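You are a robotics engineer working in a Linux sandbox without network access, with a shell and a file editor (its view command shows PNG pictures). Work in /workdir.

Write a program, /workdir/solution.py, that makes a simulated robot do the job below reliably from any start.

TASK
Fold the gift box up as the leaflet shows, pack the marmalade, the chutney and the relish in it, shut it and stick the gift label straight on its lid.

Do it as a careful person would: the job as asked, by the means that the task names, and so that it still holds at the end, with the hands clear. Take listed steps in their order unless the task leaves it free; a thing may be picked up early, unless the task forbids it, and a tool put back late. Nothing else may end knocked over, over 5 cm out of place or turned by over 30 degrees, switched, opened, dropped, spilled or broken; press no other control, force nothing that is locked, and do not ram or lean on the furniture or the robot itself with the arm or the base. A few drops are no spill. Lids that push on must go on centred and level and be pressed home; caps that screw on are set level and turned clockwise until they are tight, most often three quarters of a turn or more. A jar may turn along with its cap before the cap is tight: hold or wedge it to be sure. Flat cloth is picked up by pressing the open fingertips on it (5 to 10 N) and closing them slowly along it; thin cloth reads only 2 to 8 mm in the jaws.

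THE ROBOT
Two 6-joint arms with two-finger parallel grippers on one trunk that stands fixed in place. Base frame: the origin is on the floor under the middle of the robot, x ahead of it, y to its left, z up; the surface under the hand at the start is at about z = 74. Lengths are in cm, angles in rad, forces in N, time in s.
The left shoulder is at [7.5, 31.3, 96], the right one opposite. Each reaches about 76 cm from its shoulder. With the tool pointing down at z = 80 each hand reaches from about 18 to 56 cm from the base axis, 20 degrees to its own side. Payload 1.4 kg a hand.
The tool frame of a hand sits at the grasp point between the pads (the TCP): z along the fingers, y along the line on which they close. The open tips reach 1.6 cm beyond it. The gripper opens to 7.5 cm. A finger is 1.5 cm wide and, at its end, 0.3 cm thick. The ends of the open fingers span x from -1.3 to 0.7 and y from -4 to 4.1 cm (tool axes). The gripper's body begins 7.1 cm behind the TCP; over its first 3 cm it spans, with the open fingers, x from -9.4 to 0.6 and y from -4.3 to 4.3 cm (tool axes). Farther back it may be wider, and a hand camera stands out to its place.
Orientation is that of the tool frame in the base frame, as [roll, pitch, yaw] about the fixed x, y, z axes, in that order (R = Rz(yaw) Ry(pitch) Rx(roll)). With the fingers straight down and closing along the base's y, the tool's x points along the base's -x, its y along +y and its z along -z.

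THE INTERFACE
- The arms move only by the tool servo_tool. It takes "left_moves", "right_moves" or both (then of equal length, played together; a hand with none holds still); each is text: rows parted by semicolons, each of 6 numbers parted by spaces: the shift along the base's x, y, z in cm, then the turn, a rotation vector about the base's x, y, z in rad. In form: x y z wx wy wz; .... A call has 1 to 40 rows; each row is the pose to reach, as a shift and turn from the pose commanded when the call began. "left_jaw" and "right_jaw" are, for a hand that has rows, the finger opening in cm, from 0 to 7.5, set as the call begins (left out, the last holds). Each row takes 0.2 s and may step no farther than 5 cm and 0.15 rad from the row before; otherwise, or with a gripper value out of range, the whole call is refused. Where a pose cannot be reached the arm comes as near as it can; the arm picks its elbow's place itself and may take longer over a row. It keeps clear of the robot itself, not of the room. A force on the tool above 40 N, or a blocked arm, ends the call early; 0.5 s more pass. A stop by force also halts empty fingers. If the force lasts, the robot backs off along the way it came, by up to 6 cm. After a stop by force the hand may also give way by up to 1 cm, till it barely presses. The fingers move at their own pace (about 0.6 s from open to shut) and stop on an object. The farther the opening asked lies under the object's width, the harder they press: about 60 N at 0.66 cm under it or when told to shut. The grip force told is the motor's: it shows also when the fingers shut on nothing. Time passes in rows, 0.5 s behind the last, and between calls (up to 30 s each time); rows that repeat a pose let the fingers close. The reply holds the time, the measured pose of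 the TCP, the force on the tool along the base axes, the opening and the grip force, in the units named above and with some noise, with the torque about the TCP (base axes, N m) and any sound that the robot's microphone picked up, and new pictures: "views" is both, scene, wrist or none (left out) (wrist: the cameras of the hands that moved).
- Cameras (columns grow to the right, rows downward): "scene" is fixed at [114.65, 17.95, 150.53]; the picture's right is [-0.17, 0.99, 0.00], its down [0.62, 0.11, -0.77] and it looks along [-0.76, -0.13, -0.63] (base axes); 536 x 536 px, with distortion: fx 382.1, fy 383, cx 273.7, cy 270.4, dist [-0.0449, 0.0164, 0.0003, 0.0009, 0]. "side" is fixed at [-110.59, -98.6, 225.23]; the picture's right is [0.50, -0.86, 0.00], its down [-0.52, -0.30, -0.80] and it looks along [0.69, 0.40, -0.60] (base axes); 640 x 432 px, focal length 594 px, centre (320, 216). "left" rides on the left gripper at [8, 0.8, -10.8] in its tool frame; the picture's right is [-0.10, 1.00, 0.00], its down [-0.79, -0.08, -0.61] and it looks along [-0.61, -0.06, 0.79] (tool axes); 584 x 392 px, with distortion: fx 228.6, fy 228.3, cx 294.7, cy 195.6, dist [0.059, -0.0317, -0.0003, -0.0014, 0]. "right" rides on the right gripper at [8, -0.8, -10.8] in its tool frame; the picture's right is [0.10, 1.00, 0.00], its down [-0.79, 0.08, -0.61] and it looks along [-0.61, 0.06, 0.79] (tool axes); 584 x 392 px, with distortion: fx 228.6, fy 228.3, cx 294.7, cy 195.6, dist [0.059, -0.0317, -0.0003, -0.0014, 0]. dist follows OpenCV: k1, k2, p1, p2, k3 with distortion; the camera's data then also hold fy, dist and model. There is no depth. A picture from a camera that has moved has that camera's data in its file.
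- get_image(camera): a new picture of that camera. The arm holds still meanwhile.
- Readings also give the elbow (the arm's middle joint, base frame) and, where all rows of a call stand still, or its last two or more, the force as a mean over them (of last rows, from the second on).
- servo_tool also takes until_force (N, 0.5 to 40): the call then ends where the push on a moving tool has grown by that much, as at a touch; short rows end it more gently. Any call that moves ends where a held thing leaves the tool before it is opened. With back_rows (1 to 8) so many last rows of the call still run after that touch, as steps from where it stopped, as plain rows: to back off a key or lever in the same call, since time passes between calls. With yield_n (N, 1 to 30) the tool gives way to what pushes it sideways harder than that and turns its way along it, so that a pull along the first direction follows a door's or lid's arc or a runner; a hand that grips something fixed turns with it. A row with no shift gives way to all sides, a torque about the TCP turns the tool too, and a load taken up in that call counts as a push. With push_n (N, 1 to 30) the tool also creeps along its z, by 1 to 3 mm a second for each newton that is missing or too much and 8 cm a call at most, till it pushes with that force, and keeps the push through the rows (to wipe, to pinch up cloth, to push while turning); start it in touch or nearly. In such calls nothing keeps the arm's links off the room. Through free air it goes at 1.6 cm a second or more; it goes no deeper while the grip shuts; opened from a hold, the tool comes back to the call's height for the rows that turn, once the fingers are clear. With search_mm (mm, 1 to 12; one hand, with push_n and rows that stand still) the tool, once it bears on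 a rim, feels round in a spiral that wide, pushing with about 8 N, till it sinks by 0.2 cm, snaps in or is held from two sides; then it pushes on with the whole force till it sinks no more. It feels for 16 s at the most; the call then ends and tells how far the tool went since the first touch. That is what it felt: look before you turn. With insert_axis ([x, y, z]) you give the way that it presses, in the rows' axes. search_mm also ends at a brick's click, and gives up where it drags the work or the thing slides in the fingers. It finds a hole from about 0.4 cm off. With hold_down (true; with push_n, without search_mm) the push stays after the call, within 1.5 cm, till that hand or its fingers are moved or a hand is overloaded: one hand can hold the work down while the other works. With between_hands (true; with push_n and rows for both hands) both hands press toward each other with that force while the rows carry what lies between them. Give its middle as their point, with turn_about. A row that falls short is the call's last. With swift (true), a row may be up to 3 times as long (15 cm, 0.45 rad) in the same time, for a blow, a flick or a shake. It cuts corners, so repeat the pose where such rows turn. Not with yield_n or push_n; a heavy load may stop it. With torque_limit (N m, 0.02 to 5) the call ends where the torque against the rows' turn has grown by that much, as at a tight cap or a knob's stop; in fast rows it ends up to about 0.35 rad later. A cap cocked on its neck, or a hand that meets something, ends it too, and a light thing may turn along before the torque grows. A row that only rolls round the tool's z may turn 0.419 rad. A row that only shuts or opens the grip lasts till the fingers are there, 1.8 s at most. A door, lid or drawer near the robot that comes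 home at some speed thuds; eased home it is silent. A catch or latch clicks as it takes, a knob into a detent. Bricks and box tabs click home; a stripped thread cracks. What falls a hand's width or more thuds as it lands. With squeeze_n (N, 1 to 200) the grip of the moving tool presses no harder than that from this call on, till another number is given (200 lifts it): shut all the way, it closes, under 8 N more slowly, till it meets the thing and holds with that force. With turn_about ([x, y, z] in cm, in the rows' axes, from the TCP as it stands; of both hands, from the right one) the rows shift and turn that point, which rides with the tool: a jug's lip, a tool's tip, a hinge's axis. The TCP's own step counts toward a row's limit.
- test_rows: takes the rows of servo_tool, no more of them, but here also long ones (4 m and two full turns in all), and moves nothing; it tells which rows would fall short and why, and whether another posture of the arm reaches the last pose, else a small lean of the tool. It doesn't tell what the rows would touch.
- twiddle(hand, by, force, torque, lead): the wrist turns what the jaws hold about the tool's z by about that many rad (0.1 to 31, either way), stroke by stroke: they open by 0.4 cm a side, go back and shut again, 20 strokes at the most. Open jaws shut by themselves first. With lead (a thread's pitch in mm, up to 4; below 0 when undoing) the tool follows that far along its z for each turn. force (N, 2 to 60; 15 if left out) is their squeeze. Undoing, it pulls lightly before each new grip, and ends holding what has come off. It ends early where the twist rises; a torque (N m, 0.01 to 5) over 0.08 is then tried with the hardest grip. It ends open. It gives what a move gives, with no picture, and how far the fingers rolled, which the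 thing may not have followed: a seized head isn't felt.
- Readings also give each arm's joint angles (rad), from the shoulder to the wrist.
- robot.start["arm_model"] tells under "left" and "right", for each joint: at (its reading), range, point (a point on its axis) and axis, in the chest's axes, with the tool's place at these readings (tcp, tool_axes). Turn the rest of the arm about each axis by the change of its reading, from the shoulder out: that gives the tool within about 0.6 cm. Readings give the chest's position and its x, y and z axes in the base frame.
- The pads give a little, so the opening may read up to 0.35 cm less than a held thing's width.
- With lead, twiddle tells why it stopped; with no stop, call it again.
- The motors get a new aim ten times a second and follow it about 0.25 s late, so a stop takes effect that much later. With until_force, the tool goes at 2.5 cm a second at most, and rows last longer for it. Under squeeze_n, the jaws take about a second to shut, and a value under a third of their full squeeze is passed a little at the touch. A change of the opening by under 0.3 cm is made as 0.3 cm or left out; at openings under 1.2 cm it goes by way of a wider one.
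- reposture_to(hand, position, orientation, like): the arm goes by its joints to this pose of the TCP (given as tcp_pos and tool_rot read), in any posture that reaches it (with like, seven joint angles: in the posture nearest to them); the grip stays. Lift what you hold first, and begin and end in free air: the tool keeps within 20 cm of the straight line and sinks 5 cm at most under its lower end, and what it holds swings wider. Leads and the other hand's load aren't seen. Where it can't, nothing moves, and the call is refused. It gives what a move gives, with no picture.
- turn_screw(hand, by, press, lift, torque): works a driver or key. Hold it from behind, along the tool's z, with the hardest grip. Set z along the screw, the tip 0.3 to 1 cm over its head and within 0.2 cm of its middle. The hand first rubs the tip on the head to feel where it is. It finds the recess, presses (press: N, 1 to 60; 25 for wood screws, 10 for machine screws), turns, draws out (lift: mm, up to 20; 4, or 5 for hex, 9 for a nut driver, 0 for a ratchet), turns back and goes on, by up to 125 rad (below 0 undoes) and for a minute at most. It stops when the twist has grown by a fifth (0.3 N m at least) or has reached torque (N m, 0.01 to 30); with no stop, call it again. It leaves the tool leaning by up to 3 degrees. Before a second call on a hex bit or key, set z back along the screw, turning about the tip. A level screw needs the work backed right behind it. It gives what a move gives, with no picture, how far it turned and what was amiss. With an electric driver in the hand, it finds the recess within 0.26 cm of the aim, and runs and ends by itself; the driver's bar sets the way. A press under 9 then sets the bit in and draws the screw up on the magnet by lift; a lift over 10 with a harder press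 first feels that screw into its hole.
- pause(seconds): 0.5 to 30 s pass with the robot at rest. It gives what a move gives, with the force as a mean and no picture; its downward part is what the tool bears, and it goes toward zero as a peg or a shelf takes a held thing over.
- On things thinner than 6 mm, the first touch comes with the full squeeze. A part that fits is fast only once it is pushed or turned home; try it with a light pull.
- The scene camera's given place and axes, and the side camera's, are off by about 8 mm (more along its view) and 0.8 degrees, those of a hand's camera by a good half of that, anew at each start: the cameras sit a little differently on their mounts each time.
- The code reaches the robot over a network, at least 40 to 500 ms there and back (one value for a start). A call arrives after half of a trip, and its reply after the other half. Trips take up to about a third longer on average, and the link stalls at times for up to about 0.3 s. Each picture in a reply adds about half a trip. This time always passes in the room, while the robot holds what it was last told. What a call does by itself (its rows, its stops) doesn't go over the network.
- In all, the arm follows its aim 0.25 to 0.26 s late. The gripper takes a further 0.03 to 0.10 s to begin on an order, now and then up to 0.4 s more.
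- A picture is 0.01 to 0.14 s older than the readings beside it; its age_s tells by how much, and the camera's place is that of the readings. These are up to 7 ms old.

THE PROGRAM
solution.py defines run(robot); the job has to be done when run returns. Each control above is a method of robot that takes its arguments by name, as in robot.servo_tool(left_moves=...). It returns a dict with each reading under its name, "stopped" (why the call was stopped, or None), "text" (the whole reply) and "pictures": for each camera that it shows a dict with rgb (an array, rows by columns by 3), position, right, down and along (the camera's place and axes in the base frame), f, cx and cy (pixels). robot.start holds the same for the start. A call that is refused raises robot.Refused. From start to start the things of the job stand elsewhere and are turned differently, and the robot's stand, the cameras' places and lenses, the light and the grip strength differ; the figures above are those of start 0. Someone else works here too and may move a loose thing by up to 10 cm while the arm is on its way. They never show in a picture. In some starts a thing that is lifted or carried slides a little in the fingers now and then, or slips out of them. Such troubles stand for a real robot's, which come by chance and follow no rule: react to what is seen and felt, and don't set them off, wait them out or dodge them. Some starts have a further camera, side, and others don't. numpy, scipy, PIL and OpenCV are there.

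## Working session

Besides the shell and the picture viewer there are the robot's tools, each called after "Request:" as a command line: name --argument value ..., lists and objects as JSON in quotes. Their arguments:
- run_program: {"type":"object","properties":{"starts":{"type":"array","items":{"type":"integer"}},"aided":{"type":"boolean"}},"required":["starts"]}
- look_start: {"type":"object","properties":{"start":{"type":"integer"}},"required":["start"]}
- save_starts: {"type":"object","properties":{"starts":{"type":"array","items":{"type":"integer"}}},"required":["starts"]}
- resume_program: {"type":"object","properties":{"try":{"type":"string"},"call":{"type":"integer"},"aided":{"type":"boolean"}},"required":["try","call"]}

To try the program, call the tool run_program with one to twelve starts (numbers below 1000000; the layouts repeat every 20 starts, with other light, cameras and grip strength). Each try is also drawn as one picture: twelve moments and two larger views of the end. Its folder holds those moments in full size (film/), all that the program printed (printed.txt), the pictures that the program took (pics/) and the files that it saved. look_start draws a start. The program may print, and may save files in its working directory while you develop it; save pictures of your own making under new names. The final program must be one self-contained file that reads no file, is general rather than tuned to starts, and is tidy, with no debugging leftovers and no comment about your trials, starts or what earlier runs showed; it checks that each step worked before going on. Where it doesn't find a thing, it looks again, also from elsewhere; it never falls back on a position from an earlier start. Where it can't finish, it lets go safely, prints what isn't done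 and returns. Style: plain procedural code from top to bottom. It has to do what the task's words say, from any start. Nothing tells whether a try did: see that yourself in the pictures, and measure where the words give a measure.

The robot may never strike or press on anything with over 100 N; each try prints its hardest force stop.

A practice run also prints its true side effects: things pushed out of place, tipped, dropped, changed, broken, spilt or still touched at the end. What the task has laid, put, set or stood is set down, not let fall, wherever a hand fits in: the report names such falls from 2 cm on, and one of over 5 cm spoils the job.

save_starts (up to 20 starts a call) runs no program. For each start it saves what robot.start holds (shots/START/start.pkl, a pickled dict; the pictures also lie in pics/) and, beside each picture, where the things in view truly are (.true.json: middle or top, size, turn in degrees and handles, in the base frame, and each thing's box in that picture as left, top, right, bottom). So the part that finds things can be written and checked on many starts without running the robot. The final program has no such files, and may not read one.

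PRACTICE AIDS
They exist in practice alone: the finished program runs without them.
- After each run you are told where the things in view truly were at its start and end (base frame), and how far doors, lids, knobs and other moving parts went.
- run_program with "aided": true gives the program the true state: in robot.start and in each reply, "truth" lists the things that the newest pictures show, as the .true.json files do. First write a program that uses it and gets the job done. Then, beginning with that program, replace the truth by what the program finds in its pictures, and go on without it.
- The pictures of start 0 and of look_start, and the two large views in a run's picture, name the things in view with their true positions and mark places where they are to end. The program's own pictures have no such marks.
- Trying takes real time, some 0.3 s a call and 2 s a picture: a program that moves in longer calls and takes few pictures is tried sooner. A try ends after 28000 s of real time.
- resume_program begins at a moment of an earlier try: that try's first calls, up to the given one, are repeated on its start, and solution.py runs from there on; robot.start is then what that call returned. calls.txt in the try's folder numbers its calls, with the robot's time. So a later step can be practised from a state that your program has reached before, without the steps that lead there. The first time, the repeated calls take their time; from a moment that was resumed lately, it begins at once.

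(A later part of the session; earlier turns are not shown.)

```bash
cd /workdir && cat src/d_cam.py src/e_see.py src/f_things.py
```

```text
# ---------------------------------------------------------------- cameras

View = namedtuple('View', 'rgb pose lens dist name clear')  # clear is 0 where the robot may be in the picture, else 1
PLATFORM = np.array(balls(range(-5, 16, 4), range(-42, 43, 3), [83.5], 3.6, 0) + balls([0], [0], range(88, 170, 4), 5, 0))[:, :4]


def camera_pose(picture):
    return pose(np.array([picture['right'], picture['down'], picture['along']]).T, picture['position'])


def view_of(name, picture):
    """A picture with the best known pose of its camera."""
    lens = np.array([[picture['f'], 0, picture['cx']], [0, picture.get('fy', picture['f']), picture['cy']], [0, 0, 1]])
    T = where(name) @ S[name]['mount'] if name in SIDE else S['cameras'][name]
    view = View(np.asarray(picture['rgb']), T, lens, np.array(picture.get('dist', np.zeros(5)), float), name, np.ones(np.shape(picture['rgb'])[:2], np.float32))
    parts = [PLATFORM]
    for hand in SIDE:
        q = true_angles(hand)
        parts += [np.c_[body(hand, q, opening(hand)), RADII + 0.25], np.linspace([6, 30 * SIDE[hand], 92, 7], [*links(hand, q)[2][:3, 3], 6], 8)]
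    parts = np.concatenate(parts)
    for pixel, (x, y, depth), radius in zip(project(view, parts[:, :3]), apply(inv(T), parts[:, :3]), parts[:, 3]):
        if depth > 1.5 * radius:
            size = picture['f'] * radius / depth * np.array([np.linalg.norm([x, y, depth]) / depth, 1]) + 2
            cv2.ellipse(view.clear, pixel.round().astype(int).tolist(), size.astype(int).tolist(), np.arctan2(y, x) / DEG, 0, 360, 0, -1)
    return view


def look(name):
    return view_of(name, S['robot'].get_image(camera=name)['pictures'][name])


def project(view, points):
    x, y, z = np.moveaxis(apply(inv(view.pose), points), -1, 0)
    x, y = x / np.maximum(z, 0.01), y / np.maximum(z, 0.01)
    k1, k2, p1, p2, k3 = view.dist
    r2 = np.minimum(x * x + y * y, 2.6)
    scale = 1 + k1 * r2 + k2 * r2 ** 2 + k3 * r2 ** 3
    bent = np.stack([x * scale + 2 * p1 * x * y + p2 * (r2 + 2 * x * x), y * scale + p1 * (r2 + 2 * y * y) + 2 * p2 * x * y], -1)
    return np.where((x * x + y * y < 9)[..., None], bent * np.diag(view.lens)[:2] + view.lens[:2, 2], -999)


def rays(view, pixels):
    straight = cv2.undistortPoints(np.reshape(pixels, (-1, 1, 2)).astype(float), view.lens, view.dist)[:, 0]
    return np.c_[straight, np.ones(len(straight))] @ view.pose[:3, :3].T


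def on_level(view, pixels, z):
    way = rays(view, pixels)
    return view.pose[:3, 3] + way * (z - view.pose[2, 3]) / way[:, 2:]


def in_picture(view, pixels, border=3):
    return ((pixels > border) & (pixels < np.array(view.rgb.shape[1::-1]) - border)).all(-1)


def sample(image, pixels):
    """An image's values at an array of places, rows by columns by 2."""
    return cv2.remap(image, (pixels - 0.5).astype(np.float32), None, cv2.INTER_LINEAR, borderMode=cv2.BORDER_REPLICATE)

# ---------------------------------------------------------------- finding things

def rectangle(low_x, high_x, half):
    return np.array([(low_x, -half), (low_x, half), (high_x, half), (high_x, -half)])


def disc(radius, middle=(0, 0)):
    return radius * turn(EZ, np.arange(0, 360, 10) * DEG)[:, :2, 0] + middle


def hull(points):
    return cv2.convexHull(np.float32(points[:, :2]), clockwise=True)[:, 0].astype(float)


def hues(view):
    """The smoothed picture and its redness."""
    rgb = cv2.GaussianBlur(view.rgb.astype(np.float32), (0, 0), 0.6)
    return rgb, (rgb[..., 0] - rgb[..., 1]) / (rgb[..., 0] + rgb[..., 1] + 25)


def likeness(view, thing):
    """How much each pixel has the colour of a thing, from -1 to 1."""
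    rgb, red = hues(view)
    r, g, b = np.moveaxis(rgb, -1, 0)
    pale = (b + 10) / (g + 10)
    pale += 0.68 - np.median(np.r_[pale[(red > 0.03) & (red < 0.15) & (g > 130)], 0.68])
    tests = {'card': [np.where((red > 0.36) & (g - b < 0.16 * (r - b) + 4), 1, np.where((red > 0.03) & (g > 70), -1, -0.1))],
             'tray': [(150 - r) / 40, (r - b - 15) / 10],
             'marmalade': [(r - b - 100) / 30, (g - b - 30) / 20],
             'chutney': [(red - 0.16) / 0.08, (0.25 * (r - b) - g + b) / 6],
             'relish': [(g - r) / 15],
             'label': [(pale - 0.87) / 0.05, (g - 150) / 30],
             'feeder': [np.clip((pale - 0.82) / 0.08, 0, 1) * (g - 140) / 40],
             'leaflet': [(pale - 0.81) / 0.07, (g - 80) / 20]}
    return np.clip(np.min(tests[thing], 0), -1, 1).astype(np.float32)


def match(views, thing, shapes, level, around, spread, yaws, grain=0.5):
    """The level pose near a point at which weighted shapes best cover a thing's colour in the views, and how well they do, up to 1."""
    reach = int(max(np.linalg.norm(corners, axis=1).max() for corners, _ in shapes) / grain) + 2
    steps = grain * np.arange(-reach - int(spread / grain), reach + int(spread / grain) + 1)
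    ground = np.dstack(np.meshgrid(around[0] + steps, around[1] + steps, level))
    votes, counts = np.zeros((2, len(steps), len(steps)), np.float32)
    for view in views:
        pixels = project(view, ground)
        seen = in_picture(view, pixels) * sample(view.clear, pixels)
        votes += seen * sample(likeness(view, thing), pixels)
        counts += seen
    found, votes = [], cv2.GaussianBlur(votes / np.maximum(counts, 1), (0, 0), 0.12 / grain)
    for yaw in yaws:
        pattern = np.zeros((2 * reach + 1,) * 2, np.float32)
        for corners, weight in shapes:
            cv2.fillPoly(pattern, [np.round(16 * (corners @ turn(EZ, yaw)[:2, :2].T / grain + reach)).astype(np.int32)], weight, shift=4)
        _, best, _, at = cv2.minMaxLoc(cv2.matchTemplate(votes, pattern, cv2.TM_CCORR))
        found.append((pose(turn(EZ, yaw), ground[at[1] + reach, at[0] + reach]), best / np.abs(pattern).sum()))
    return max(found, key=lambda one: one[1])


HALF = [(-11.1, 0), (-11.4, .7), (-12.1, 1.0), (-12.09, 9.5), (-11.88, 9.5), (-11.73, 12.16), (-10.29, 14.7), (-6.5, 14.7), (-6.1, 14.25), (-5.78, 14.25),
        (-5.78, 16.33), (-5.38, 16.33), (-5.38, 17), (-5.08, 23.2), (5.08, 23.2), (5.38, 17), (5.38, 16.33), (5.78, 16.33), (5.78, 14.25), (6.1, 14.25), (6.5, 14.7), (10.29, 14.7),
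        (11.75, 12.16), (11.9, 9.5), (12.13, 9.5), (12.45, 8.72), (12.78, 10.45), (13.88, 11.94), (15.37, 13.19), (16.98, 14.25), (20.42, 14.25), (22.38, 8.72), (23.13, 8.72),
        (23.13, 8.25), (26.9, 8.25), (27.9, 7.98), (28.63, 7.25), (28.89, 6.25), (28.89, 0)]
OUTLINE = np.array(whole(HALF))


def edge_samples(poly, gap=0.6, least=1.2, trim=0.35):
    P, N = [], []
    for a, b, n in zip(poly, np.roll(poly, -1, 0), edge_normals(poly)):
        L = np.linalg.norm(b - a)
        if L < least: continue
        for s in np.linspace(trim, L - trim, max(2, int(L / gap))):
            P.append(a + s * (b - a) / L); N.append(n)
    return np.array(P), np.array(N)


def blank_edges(view, reach):
    P, N = edge_samples(OUTLINE)
    keep = ~((np.abs(P[:, 1]) > 23) & (np.abs(np.abs(P[:, 0]) - 3) < 1.4))
    P, N = P[keep], N[keep]
    facing = ((view.pose[:2, 3] - P) * N).sum(1) > 0
    X = np.c_[P, np.where(facing, 0, CARD)]
    uv = project(view, X)
    t = project(view, X + 0.1 * np.c_[-N[:, 1], N[:, 0], 0 * facing]) - uv
    n = np.c_[t[:, 1], -t[:, 0]] / (np.linalg.norm(t, axis=1)[:, None] + 1e-9)
    n *= np.sign(((project(view, X + 0.1 * np.c_[N, 0 * facing]) - uv) * n).sum(1))[:, None]
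    f, red = hues(view)
    s = np.arange(-reach - 4, reach + 4.01, 0.5)
    line = uv[:, None] + s[None, :, None] * n[:, None]
    r, g = sample(red, line), sample(f[..., 1], line)
    k = np.arange(8, len(s) - 8)
    inner, outer = (r[:, k - 6] + r[:, k - 8]) / 2, (r[:, k + 6] + r[:, k + 8]) / 2
    score = (r[:, k - 2] - r[:, k + 2]) * (inner > 0.36) * (outer < 0.3) * (g[:, k + 6] > g[:, k - 6] + 20) * (outer > 0.02) * (1 - 0.3 * np.abs(s[k]) / reach)
    best = k[score.argmax(1)]
    rows = np.arange(len(P))[:, None]
    w = sample((view.rgb[..., 1].astype(np.float32) / 255) ** 2.2, line)[rows, best[:, None] + np.arange(-6, 7)]
    lo, hi = w[:, :2].mean(1), w[:, -2:].mean(1)
    frac = np.clip((w - lo[:, None]) / (hi - lo + 1e-6)[:, None], -0.3, 1.3)
    found = uv + (s[best] + 0.5 * (6.8 - frac.sum(1)))[:, None] * n
    ok = (score.max(1) > 0.08) & in_picture(view, found, 5)
    return X[ok], found[ok], n[ok]


def sight_blank(view):
    """A camera's pose in the frame of the flat blank and the weight of that knowledge, if the blank shows well."""
    blank = match([view], 'card', [(OUTLINE, 1)], TABLE, S['box'][:2, 3], 14, heading(S['box']) + np.arange(-24, 25, 2) * DEG)[0]
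    view = view._replace(pose=inv(blank) @ view.pose)
    for reach in (16, 10, 5, 3, 2):
        points, pixels, normals = blank_edges(view, reach)
        if len(points) < 70:
            return None
        fit = least_squares(lambda x: np.r_[((project(view._replace(pose=nudge(view.pose, x)), points) - pixels) * normals).sum(1), x / [3, 3, 3, 0.15, 0.15, 0.15]],
                            np.zeros(6), loss='cauchy', f_scale=reach / 4)
        view = view._replace(pose=nudge(view.pose, fit.x))
    if np.percentile(np.abs(fit.fun), 80) > 0.7:
        return None
    doubt = 0.3 * np.linalg.inv(fit.jac.T @ fit.jac + 1e-6 * np.eye(6)) + np.diag([0.04] * 3 + [0.0015] * 3) ** 2
    return view.pose, np.linalg.cholesky(np.linalg.inv(doubt)).T


def solve_arms(sights):
    """Finds the joints' offsets, the places of the shoulders and cameras and the blank's pose that fit the hands' sights of the blank."""
    blank, mounts = S['box'], {hand: S[hand]['mount'] for hand in SIDE}
    homes = {hand: ik(hand, pose(DOWN, [33, 30 * s, 85]))[0] for hand, s in SIDE.items()}  # here the readings tell the tool's place best
    sagged = {hand: q + unread(hand, q) for hand, q in homes.items()}

    def misses(x):
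        S['box'] = blank @ pose(turn(EZ, x[2]), [x[0], x[1], 0])
        parts = [x[3:] / np.tile([0.45 * DEG] * 3 + [2.5 * DEG] * 3 + [0.3, 0.3, 0.65] + [0.3 * DEG] * 3 + [0.15] * 3, 2)]
        for hand, errors in zip(SIDE, x[3:].reshape(2, -1)):
            base = placed(turn(EY, -0.83 * DEG), as_read(hand, homes[hand])[:3, 3] + errors[12:], as_read(hand, sagged[hand] + errors[:6])[:3, 3])
            S[hand].update(offset=errors[:6], mount=nudge(mounts[hand], errors[6:12]), base=base)
            angles, cameras, weights = map(np.array, zip(*sights[hand]))
            miss = np.linalg.inv(S['box'] @ cameras) @ fk(hand, angles + errors[:6]) @ S[hand]['mount']
            parts.append((weights @ np.c_[miss[:, :3, 3], logrot(miss[:, :3, :3])][..., None]).ravel())
        return np.concatenate(parts)
    fit = least_squares(misses, np.zeros(33), loss='soft_l1', f_scale=2)
    print('cal %.2f n=%d' % (np.sqrt(np.mean(misses(fit.x) ** 2)), sum(map(len, sights.values()))))
    for hand in SIDE:
        anchor(hand)


def viewpoint(hand, targets, eye, roll=None):
    """A step that has a hand's camera at about eye, with the targets in its picture and clear of the fingers; roll is a wish for the last joint."""
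    eyes = eye + np.mgrid[-9:10:3, -9:10:4.5, -4:9:4].reshape(3, -1, 1).transpose(1, 2, 0)
    along = unit(unit(targets - eyes).mean(1, keepdims=True))
    sideways = unit(np.cross(along, EX + 0.01 * EY))
    turns = np.concatenate([turn(EZ, np.arange(0, 360, 20) * DEG) @ turn(EY, pitch * DEG) for pitch in (18, 27)])
    poses = placed(np.stack([np.cross(sideways, along), sideways, along], -1) @ turns, eyes, S[hand]['mount'][:3, 3]).reshape(-1, 4, 4)
    cameras, (q, margin), now = poses @ S[hand]['mount'], ik(hand, poses), ik(hand, where(hand))[0]
    x, y, z = np.moveaxis(apply(np.linalg.inv(cameras), targets), -1, 0)
    lost = ((abs(x) > 1.2 * z) | (y < -0.8 * z) | (y > 0.33 * z)).mean(1) + 0.5 * ((abs(x) < 0.6 * z) & (y > -0.1 * z)).mean(1)
    costs = np.linalg.norm(cameras[:, :3, 3] - eye, axis=1) + 80 * lost + 999 * (margin < 0.13) + (3 * np.linalg.norm(q - now, axis=1) + 2 * abs(q[:, 5]) if roll is None else 12 * abs(q[:, 5] - roll))
    steps = Step(poses[np.argsort(costs)[:500]], S[hand]['goal'].jaw)
    roomy = slack_of_reachable(hand, steps) > 1.2
    return steps._replace(pose=steps.pose[roomy.argmax()]) if roomy.any() else parked(hand)


def look_at(hand, target, away, roll=None):
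    travel({hand: [viewpoint(hand, target + np.c_[disc(7), np.zeros(36)], target + away, roll)]})
    return look(hand)


def calibrate():
    """Learns the errors of the arms and of the cameras from many looks at the flat blank, and gives those looks."""
    S['box'], fit = match([view_of(*item) for item in S['robot'].start['pictures'].items()], 'card', [(OUTLINE, 1)], TABLE, (40, 0), 45, np.arange(-90, 91, 3) * DEG)
    S['blocks'] = {'things': Block(np.eye(4), [0, -99, 0], [99, 99, TABLE + 8]), 'leaflet': Block(np.eye(4), [S['box'][0, 3] + 30, -99, 0], [199, 99, TABLE + 28])}
    target, sights, looks = apply(S['box'], [4, 0, 0]), {hand: [] for hand in SIDE}, []
    travel({hand: [parked(hand)._replace(jaw=0)] for hand in SIDE})
    for hand, s in SIDE.items():
        for x, y, z, roll in [(8, 24, 22, -1.6), (-6, 10, 32, -0.9), (6, 8, 28, 0), (-8, 16, 24, 0.6), (-4, 4, 30, 1.5), (4, 20, 28, 1.3)]:
            looks.append((look_at(hand, target, [x, s * y, z], roll), true_angles(hand)))
            sight = sight_blank(looks[-1][0])
            sights[hand] += [(true_angles(hand), *sight)] if sight else []
        park(hand)
    solve_arms(sights)
    views = [view._replace(pose=fk(view.name, q + S[view.name]['offset']) @ S[view.name]['mount']) for view, q in looks]
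    for name in list(S['cameras']):
        view = look(name)
        sight = sight_blank(view)
        del S['cameras'][name]
        if sight:
            S['cameras'][name] = S['box'] @ sight[0]
            views.append(view._replace(pose=S['cameras'][name]))
    return views


# ---------------------------------------------------------------- the things round the box

JARS = ('marmalade', 'chutney', 'relish')
JAR_RADIUS, JAR_HEIGHT, JAR_TOP = 2.2, 4.2, 78.8
TRAY = rectangle(-13, 13, 5.5)
LABEL, LABEL_LEVEL = rectangle(-4.25, 4.25, 3), 81.5  # its frame lies in its middle, with x toward the top of its lettering


def find_leaflet(views):
    shapes = [(rectangle(-2.5, 1.5, 24), -1), (rectangle(0, 2.5, 21), 1)]
    return match(views, 'leaflet', shapes, TABLE, S['box'][:2, 3] + [40, 0], 35, np.arange(-45, 46, 2) * DEG)


def find_tray(views):
    shapes = [(rectangle(-16, 16, 8.5), -1), (TRAY, 1), (rectangle(-10, 10, 2), 0)]
    return match(views, 'tray', shapes, TABLE + 0.8, (45, 0), 70, np.arange(0, 180, 3) * DEG)


def find_feeder(views):
    shapes = [(rectangle(-1, 9.5, 5.8), -0.6), (LABEL, 1)]
    return match(views, 'feeder', shapes, LABEL_LEVEL, (45, 0), 75, np.arange(0, 360, 6) * DEG)


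def find_jar(views, name, around, spread):
    """The lid must have the jar's colour, and what lies round the jar must not."""
    foot = np.r_[around, JAR_TOP - JAR_HEIGHT]
    leans = [(view.pose[:2, 3] - around) * JAR_HEIGHT / (view.pose[2, 3] - foot[2]) for view in views]
    shapes = [(disc(3.4), -1), (hull(np.r_[disc(JAR_RADIUS), disc(2, np.mean(leans, 0))]), 0), (disc(JAR_RADIUS), 1)]
    return match(views, name, shapes, JAR_TOP, around, spread, [0], 0.1)


def find_label(views, near):
    shapes = [(LABEL + 0.6 * np.sign(LABEL), -1), (LABEL, 1), (LABEL - 0.9 * np.sign(LABEL), 0)]
    return match(views, 'label', shapes, near[2, 3], near[:2, 3], 2, heading(near) + np.arange(-18, 18.1, 0.75) * DEG, 0.05)


def jar_block(place):
    return Block(shift(place), [-2, -2, -JAR_HEIGHT], [2, 2, 0])


def packed(name):
    return outside(PANELS['base'].corners, apply(inv(S['box']), S['blocks'][name].pose[:3, 3])) < -1


def note_jar(name, place):
    """A jar stands on the tray, on the box's floor or on the table."""
    floors = [level for T, corners, level in [(S['blocks']['tray'].pose, TRAY, 0.6), (S['box'], PANELS['base'].corners, CARD)] if outside(corners, apply(inv(T), [*place, TABLE])) < 0]
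    S['blocks'][name] = jar_block([*place, TABLE + JAR_HEIGHT + max(floors, default=0)])


def note_tray(tray):
    S['blocks']['tray'] = Block(tray, [-13.5, -6, -1], [13.5, 6, 0.5])


def note_label(label):
    S['blocks']['feeder'] = Block(label, [-1.2, -6, -7.5], [9.8, 6, -0.4])


def find_things(views):
    (leaflet, _), (tray, _), (label, _) = find_leaflet(views), find_tray(views), find_feeder(views)
    S['blocks'] = {'leaflet': Block(leaflet @ pose(turn(EY, 26 * DEG), ZERO), [-0.5, -22, 0], [16, 22, 32])}
    note_tray(tray)
    S['seen'] = card_state()
    note_label(label)
    for name in JARS:
        note_jar(name, find_jar(views, name, tray[:2, 3], 20)[0][:2, 3])
    feet = [(S['box'], OUTLINE), (leaflet, rectangle(0, 10, 21)), (tray, TRAY), (label, rectangle(-1, 9.5, 5.8))]
    S['table'] = hull(np.concatenate([corners @ T[:2, :2].T + T[:2, 3] for T, corners in feet]))
```

```bash
cd /workdir && cat src/f_track.py src/k_job.py
```

```text
# ---------------------------------------------------------------- following the card
# A state of the card: x, y, the base's turn and each further panel's fold, in degrees.

NAMES = list(PANELS)
STATE = ['x', 'y'] + NAMES


def card_marks():
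    """Points on the cut edges and points within the panels: the panel's number, the place and the way out of the panel."""
    edges, faces = [], []
    for k, (name, panel) in enumerate(PANELS.items()):
        points, normals = edge_samples(panel.corners, 0.9, 1, 0.4)
        kin = [PANELS[near].corners for near in PANELS if near == panel.parent or PANELS[near].parent == name]
        cut = np.min([outside(corners, points + 0.2 * normals) for corners in kin], 0) > 0
        edges += [(k, *point, CARD / 2, *normal, 0) for point, normal in zip(points[cut], normals[cut])]
        faces += [(k, *point, CARD / 2, 0, 0, 0) for depth in (0.7, 2.5) for point in (points - depth * normals)[cut][::2] if outside(panel.corners, point) < -0.6]
    return np.array(edges), np.array(faces)


EDGE_MARKS, FACE_MARKS = card_marks()


def card_cues(view):
    """For each pixel, how much it is card, and how plain an edge of the card is there, as a tensor over the edge's direction."""
    rgb, red = hues(view)
    card = likeness(view, 'card')
    shades = np.dstack([np.clip(red, 0.2, 0.6) / 0.02, np.log(rgb[..., 0] + 25) / 0.05])
    dx, dy = (cv2.Sobel(shades, -1, 1 - k, k) / 8 for k in (0, 1))
    tensor = np.dstack([(dx * dx).sum(2), 2 * (dx * dy).sum(2), (dy * dy).sum(2)])
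    tensor *= ((cv2.dilate(card, np.ones((5, 5))) > 0) / (tensor[..., 0] + tensor[..., 2] + 2))[..., None]
    return np.dstack([card, tensor - [0.2, 0, 0.2]]).astype(np.float32) * view.clear[..., None]


def state_frames(states):
    frames = {'base': pose(turn(EZ, states[:, 2] * DEG), states[:, :3] * [1, 1, 0] + TABLE * EZ)}
    for name, angles in zip(NAMES[1:], states.T[3:]):
        panel = PANELS[name]
        frames[name] = frames[panel.parent] @ placed(turn([panel.out[1], -panel.out[0], 0], angles * DEG), panel.hinge, panel.hinge)
    return np.stack(list(frames.values()), 1)


def place_marks(frames, marks, eye):
    """Where the marks lie on the faces that are turned to an eye, the ways out of the panels and the faces' normals."""
    own = frames[:, marks[:, 0].astype(int), :3]
    points, out = (np.einsum('kpij,pj->kpi', own[..., :3], part) for part in (marks[:, 1:4], marks[:, 4:]))
    facing = own[..., 2] * np.sign(((eye - points - own[..., 3]) * own[..., 2]).sum(2, keepdims=True))
    return points + own[..., 3] + facing * CARD / 2, out, facing


def across_edges(view, points, out, facing):
    """The marks' pixels, and the ways in the picture that lead straight out over their edges."""
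    pixels = project(view, points)
    along = project(view, points + 0.1 * np.cross(facing, out)) - pixels
    return pixels, along[..., ::-1] * [-1, 1] / np.sqrt((along ** 2).sum(-1, keepdims=True) + 0.003)


def unhidden(frames, points, eye):
    """Which points no panel hides from an eye."""
    seen = np.ones(points.shape[:2], bool)
    for panel, back in zip(PANELS.values(), np.linalg.inv(frames).swapaxes(0, 1)):
        far, near = apply(back, points), apply(back, eye[None])
        above, eye_above = far[..., 2:] - CARD / 2, near[..., 2:] - CARD / 2
        behind = (above * np.sign(eye_above) < -0.1)[..., 0]
        seen[behind] &= outside(panel.corners, (far + (near - far) * above / (above - eye_above + 1e-9))[behind]) > 0.1
    return seen


def agreement(sights, states, panels=NAMES, edges=True, alike=False):
    """How well each of the states puts some panels where the pictures show card and edges of card."""
    frames, numbers = state_frames(states), [NAMES.index(name) for name in panels]
    on_edges, on_faces = (marks[np.isin(marks[:, 0], numbers)] for marks in (EDGE_MARKS, FACE_MARKS))
    total, own = np.zeros(len(states)), slice(1 if alike else None)
    for view, cues in sights:
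        eye = view.pose[:3, 3]
        points = place_marks(frames, on_faces, eye)[0]
        pixels = project(view, points)
        total += (0.5 * np.minimum(sample(cues, pixels)[..., 0], not edges) * in_picture(view, pixels) + np.minimum(points[..., 2] - TABLE - 0.2, 0)).sum(1)
        if edges:
            marks = place_marks(frames, on_edges, eye)
            pixels, ways = across_edges(view, *marks)
            plain = (sample(cues, pixels)[..., 1:] * ways[..., [0, 0, 1]] * ways[..., [0, 1, 1]]).sum(2)
            total += (plain * in_picture(view, pixels) * unhidden(frames[own], marks[0][own], eye)).sum(1)
    return total


def varied(state, names, changes):
    states = np.tile(state, (len(changes) + 1, 1))
    states[1:, [STATE.index(name) for name in names]] += changes
    return states


def seek_pose(sights, state, sizes, reach=1, **options):
    for size in sizes:
        states = varied(state, STATE[:3], size * np.mgrid[(slice(-reach, reach + 1),) * 3].reshape(3, -1).T * [1, 1, 2.5])
        state = states[agreement(sights, states, alike=True, **options).argmax()]
    return state


def seek_folds(sights, state, expected):
    for name in filter(lambda name: 'top' not in name, NAMES[1:]):
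        flaps = [flap for flap in NAMES if PANELS[flap].parent == name and not PANELS[flap].out @ PANELS[name].out]
        creases, angles = [name], np.arange(-60, 181 if 'inner' in name else 140, 20 / panel_length(name))[:, None]
        if 'inner' in name:
            creases, angles = [name, PANELS[name].parent], angles * [1, 0] + np.interp(angles, [45, 180], [0, 90]) * [-1, 1]
        states = varied(state, creases, angles - [state[STATE.index(crease)] for crease in creases])
        doubt = np.log1p(((states - expected)[:, 3:] / 10) ** 2).sum(1)
        state = states[np.argmax(agreement(sights, states, [name] + flaps) - 0.5 * doubt)]
    return state


def edge_offsets(view, pixels, ways, reach):
    """How far out from each pixel the card's red ends, and how plainly, up to 1."""
    steps = np.arange(-2 * reach, 2 * reach + 0.1, 0.5)
    red = np.clip(sample(hues(view)[1], pixels[:, None] + steps[:, None] * ways[:, None]), 0.1, 0.55)
    middles = steps[1:-1]
    falls = np.maximum(red[:, :-2] - red[:, 2:], 0)
    peaks = middles[(falls * np.exp(-0.5 * (middles / reach) ** 2)).argmax(1)]
    falls = (falls * (np.abs(middles - peaks[:, None]) < 1.2)) ** 2 + 1e-9
    return falls @ middles / falls.sum(1), np.clip(np.sqrt(falls.max(1)) / 0.04 - 1, 0, 1) * in_picture(view, pixels) * sample(view.clear, pixels[None])[0]


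def refine_card(views, state, guess):
    """Fits a state and the cameras' poses closely to the card's edges; gives it and the share of the edges in sight that were found."""
    first, count, tweaks = np.where(np.abs(guess - state) < 15, guess, state), len(state), np.zeros((len(views), 6))
    doubts = np.ravel([[0.12] * 3 + [0.25 * DEG] * 3 if view.name in SIDE else [0.12] * 3 + [0.03 * DEG] * 3 for view in views])
    for reach in (3, 2.5, 2, 1.5, 1.5):
        frames, rows, misses, shares = state_frames(varied(state, STATE, 0.02 * np.eye(count))), [], [], []
        for k, view in enumerate(views):
            view = view._replace(pose=nudge(view.pose, tweaks[k]))
            marks = place_marks(frames, EDGE_MARKS, view.pose[:3, 3])
            pixels, ways = across_edges(view, *marks)
            slopes = np.zeros((count + tweaks.size, len(EDGE_MARKS), 2))
            slopes[:count] = (pixels[1:] - pixels[0]) / 0.02
            slopes[count + 6 * k:][:6] = [(project(view._replace(pose=nudge(view.pose, step)), marks[0][0]) - pixels[0]) / 1e-4 for step in 1e-4 * np.eye(6)]
            seen = unhidden(frames[:1], marks[0][:1], view.pose[:3, 3])[0] & (np.ptp(marks[2], axis=0).max(1) < 0.5)
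            offsets, plain = edge_offsets(view, pixels[0], ways[0], reach)
            weights = seen * plain / (1 + (3 * offsets / reach) ** 2)
            rows.append(((slopes * ways[0]).sum(2) * np.sqrt(weights)).T)
            misses.append(offsets * np.sqrt(weights))
            shares.append([weights.sum(), (seen * in_picture(view, pixels[0]) * sample(view.clear, pixels[:1])[0]).sum() + 1])
        flat = (np.abs(state) < 3) & (np.arange(count) > 2) & ((reach < 2) | (np.abs(guess) < 3))
        spreads = np.r_[np.where(flat, 0.5, 15), doubts]
        wanted = np.r_[first * ~flat - state, -tweaks.ravel()]
        change = np.linalg.lstsq(np.concatenate(rows + [np.diag(1 / spreads)]), np.concatenate(misses + [wanted / spreads]), rcond=None)[0]
        state, tweaks = state + change[:count], tweaks + change[count:].reshape(-1, 6)
    return state, np.divide(*np.sum(shares, 0))


def fit_card(views, guesses):
    """The state of the card that the views show, sought from each guess in turn till one fits well, and how well it fits."""
    cues = list(map(card_cues, views))
    rough, coarse = ([(view, cv2.GaussianBlur(cue, (0, 0), blur)) for view, cue in zip(views, cues)] for blur in (4, 1.6))
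    found = []
    for moved in (0.6, 3, 0):
        for guess in guesses:
            state = seek_pose(rough, seek_pose(rough, guess, [3], 4, edges=False), [1.5, 1.5, 0.7], edges=False) if moved > 1 else guess
            state = seek_folds(coarse, seek_pose(coarse, state, [0.6] * bool(moved), 2), guess)
            found.append(refine_card(views, seek_folds(coarse, seek_pose(coarse, state, [0.5, 0.25]), guess), guess))
            if found[-1][1] > 0.55:
                return found[-1]
    return max(found, key=lambda one: one[1])


def card_state():
    return np.array([*S['box'][:2, 3], heading(S['box']) / DEG] + [S['folds'][name] for name in NAMES[1:]], float)


def note_box(T):
    """The jars in the box go along with it."""
    for name in filter(packed, JARS):
        S['blocks'][name] = jar_block(apply(T @ inv(S['box']), S['blocks'][name].pose[:3, 3]))
    S['box'] = T


def track(views):
    """Takes the box's pose and its folds from the views, if they show it well."""
    state, fit = fit_card(views, [card_state(), S['seen']])
    tracked(state, fit)
    if fit > 0.3:
        note_box(on_table(*state[:3] * [1, 1, DEG]))
        S['folds'].update(zip(NAMES[1:], state[3:]))
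        for side in filter(locked, SIDE):
            S['folds'].update({name: 90 for name in NAMES if name.startswith(side) and 'wing' not in name})
        S.update(seen=card_state(), views=views, most={name: max(S['most'][name], S['folds'][name]) for name in NAMES})
    return fit > 0.3


def survey(hands=tuple(SIDE)):
    """Looks how the box stands and how far each crease is folded, from other places too if need be."""
    for hand in hands:
        let_go(hand)
    if not S['robot']:
        return travel({hand: [parked(hand)] for hand in hands})
    rims = place_marks(state_frames(card_state()[None]), EDGE_MARKS[::4], ZERO)[0][0]
    for x, y, z in [(-6, 19, 30), (4, 14, 34), (-10, 26, 36)]:
        steps, goals = {}, {hand: S[hand]['goal'] for hand in hands}
        for hand in hands:
            steps[hand] = viewpoint(hand, rims, S['box'][:3, 3] + [x, y * SIDE[hand], z])
            set_goal(hand, steps[hand])
        for hand in hands:
            set_goal(hand, goals[hand])
        travel({hand: [steps[hand]] for hand in hands})
        for hand in hands:
            anchor(hand)
        if track([look(name) for name in [*hands, *S['cameras']]]):
            return
    raise Trouble('the box is not to be made out')


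def box_unmoved(hands):
    if not S['robot']:
        return True
    fit = refine_card([look(name) for name in [*hands, *S['cameras']][:3]], card_state(), card_state())[1]
    log('glance %.2f' % fit)
    return fit > 0.2


def approach(plans):
    """Travels to the first of some steps at the box and, unless a hand holds it, makes sure that it has not been moved meanwhile."""
    travel(plans)
    check(any(map(busy, SIDE)) or box_unmoved(plans), 'the box has been moved')


# ---------------------------------------------------------------- finding room for each job

# What a hand does, with which further arguments, and where the box (x, y, degrees) stands well for the left hand to do it, and what that hand had best be able to do there next.
Job = namedtuple('Job', 'do hand args home then', defaults=(park,))
PLACES = np.mgrid[24:51:2, -24:25:3, -48:49:8].reshape(3, -1).T


def either(do, home, *args):
    return [Job(do, hand, args, home) for hand in SIDE]


def rehearse(caution, *actions):
    """Tells whether there is room for some actions, by going through them in thought."""
    real = dict(S)
    S.update(deepcopy({key: real[key] for key in ('left', 'right', 'folds', 'worn', 'blocks')}), robot=None, caution=caution)
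    try:
        for action in actions:
            action()
        return True
    except Trouble as trouble:
        real['why'] = str(trouble)
        return False
    finally:
        S.clear()
        S.update(real)


def actions(job):
    return partial(job.do, job.hand, *job.args), survey, partial(job.then, job.hand)


def box_room(poses, changes=None):
    """How far the card is from the things about it, for a stack of poses of the box."""
    rims = [apply(frame, np.c_[corners, 0 * corners[:, 0]]) for name, frame in panel_frames({**(changes or {}), 'box': np.eye(4)}).items() for corners in [edge_samples(PANELS[name].corners, 2.5, 0, 0)[0]]]
    points = apply(poses, np.concatenate(rims))
    return np.min([block_distance(block, points).min(-1) for name, block in [*S['blocks'].items(), (None, TRUNK[0])] if name not in JARS or not packed(name)], 0)


def relocate(hand, target):
    if locked(hand) and S['folds']['lid'] < 20:
        carry_box(hand, target)
    else:
        slide_box(target)


def find_place(jobs):
    """A way to move the box to where one of the jobs can be done."""
    here = np.array([*S['box'][:2, 3], heading(S['box']) / DEG])
    places, least = PLACES, min(1, box_room(S['box'][None])[0] - 0.2)
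    for part, room in [(1, 1.5), (0.5, least), (0.25, least), (0.75, least), (0.1, least)]:
        x, y, yaw = (here + part * (places - here)).T
        places = places[box_room(pose(turn(EZ, yaw * DEG), np.c_[x, y, 0 * x + TABLE])) > room]

    def distance(place):
        return np.linalg.norm((places - place) * [1.2, 0.5, 0.25], axis=1)
    hands = sorted(SIDE, key=locked, reverse=True)[:max(1, sum(map(locked, SIDE)))]
    for caution, count in [(0.8, 20), (0.1, 60)] * bool(len(places)):
        costs = np.array([distance(np.multiply(job.home, [1, SIDE[job.hand], SIDE[job.hand]])) + 0.4 * distance(here) for job in jobs])
        for n in range(count):
            row, column = np.unravel_index(costs.argmin(), costs.shape)
            job, target = jobs[row], on_table(*places[column] * [1, 1, DEG])
            costs[row] += 20 * np.exp(-distance(places[column]) / 2)
            if rehearse(caution, partial(note_box, target), survey, *actions(job)):
                for hand in hands:
                    if rehearse(0, partial(relocate, hand, target)):
                        note('move %s c%.1f n%d' % (places[column], caution, n))
                        return partial(relocate, hand, target)


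def next_action(jobs):
    """One of the jobs, or else a move of the box to where one can be done."""
    for job in jobs:
        if rehearse(0, *actions(job)):
            note('%s %s %s' % (job.do.__name__, job.hand[0], short(job.args[0]) if job.args else ''))
            return job[:3], actions(job)[0]
    log('no room:', S['why'])
    if action := find_place(jobs):
        return jobs[0][:2], action
    if any(job.then != park for job in jobs):
        return next_action([job._replace(then=park) for job in jobs])
    raise Trouble('there is no room on the table to go on')


def work(jobs):
    """Takes one step toward getting a job done, and looks at the outcome."""
    key, action = next_action(jobs)
    S['retry'] = S['tries'][key] = S['tries'].get(key, -1) + 1
    check(S['retry'] < 4, 'a step has failed again and again')
    try:
        action()
    except Trouble as trouble:
        note('TROUBLE %s' % trouble)
        for hand in SIDE:
            S[hand].update(laden=False, load=LOAD[0, :3])
    survey()


# ---------------------------------------------------------------- the job

def tried(do):
    return any(key[0] == do and len(key) > 2 for key in S['tries'])


def wall_jobs():
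    folds, jobs = S['folds'], []
    if folds['front'] < 9 + 7 * tried(sweep_over):
        jobs += either(pinch_up, (41, 2, 5), 'front', (-6, -3, 3, 6))
    elif S['most']['front'] < 62:
        jobs += either(sweep_over, (42, 0, -5), 'front', (-6, -3, 3, 6), 148)
    if folds['back'] < 15 and folds['tuck'] < 10 + 6 * tried(raise_back):
        jobs += either(pinch_up, (33, 0, 30), 'tuck', (-5.5, -3, 0, 3, 5.5))
    elif folds['back'] < 15:
        jobs += either(raise_back, (33, 0, 30))
    elif S['most']['back'] < 52:
        jobs += [Job(push_over, hand, ('back', 146, (11, 6 * s)), (38, 0, 15)) for hand, s in SIDE.items()]
    return jobs


def side_jobs():
    sides = [hand for hand in SIDE if not locked(hand)]
    open_ears = {hand: tuple(name for name in (hand + ' front ear', hand + ' back ear') if S['most'][name] < 72 or S['folds'][name] < 62) for hand in sides}
    ears = [Job(fold_ears, hand, (names,), (40, 0, 0)) for count in (2, 1) for hand in sides for names in combinations(open_ears[hand], count)]
    raised = [Job(close_side, hand, (), (39, -6, 4) if len(sides) == 2 else (42, -4, -3)) for hand in sides if S['folds'][hand + ' outer'] > 24]
    return ears or raised or [Job(raise_side, hand, (), (40, -8, -3), close_side) for hand in sides]


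def fold_box():
    while jobs := [Job(pinch_up, hand, (hand + ' inner', (-1, 0, 1)), (34, 0, 0)) for hand in SIDE if roll(hand) < 9 and S['folds']['back'] + S['folds']['front'] < 20]:
        work(jobs)
    while jobs := wall_jobs() or side_jobs():
        work(jobs)


def pack_jars():
    for name, spot in zip(JARS, [(1, -5.1), (-0.4, 0), (1, 5.1)]):
        while not packed(name):
            work(either(pack_jar, (38, 3, 0), name, spot))


def press_lid(hand):
    start, forth, _ = push_plan(hand, 'lid', 91, (21.5, 0), False)
    approach({hand: [start] + forth})
    move({hand: forth + [forth[-1]._replace(force=-8 * EZ)]}, pace=0.5); show(hand)
    S['folds'].update({'lid': 91, 'tuck': 90})


def shut_box():
    while S['folds']['lid'] < 87:
        work(either(press_lid, (38, 0, 0)) if S['folds']['lid'] + S['folds']['tuck'] > 160 else either(shut_lid, (37, 0, 0)))


def move_label(hand):
    take_label(hand)
    stick_label(hand)


def label_box():
    while not (labelled() if S['robot'] else S.get('stuck')):
        work(either(move_label, (40, 0, -20)))


def main():
    for step in (fold_box, pack_jars, shut_box, label_box):
        step()
```

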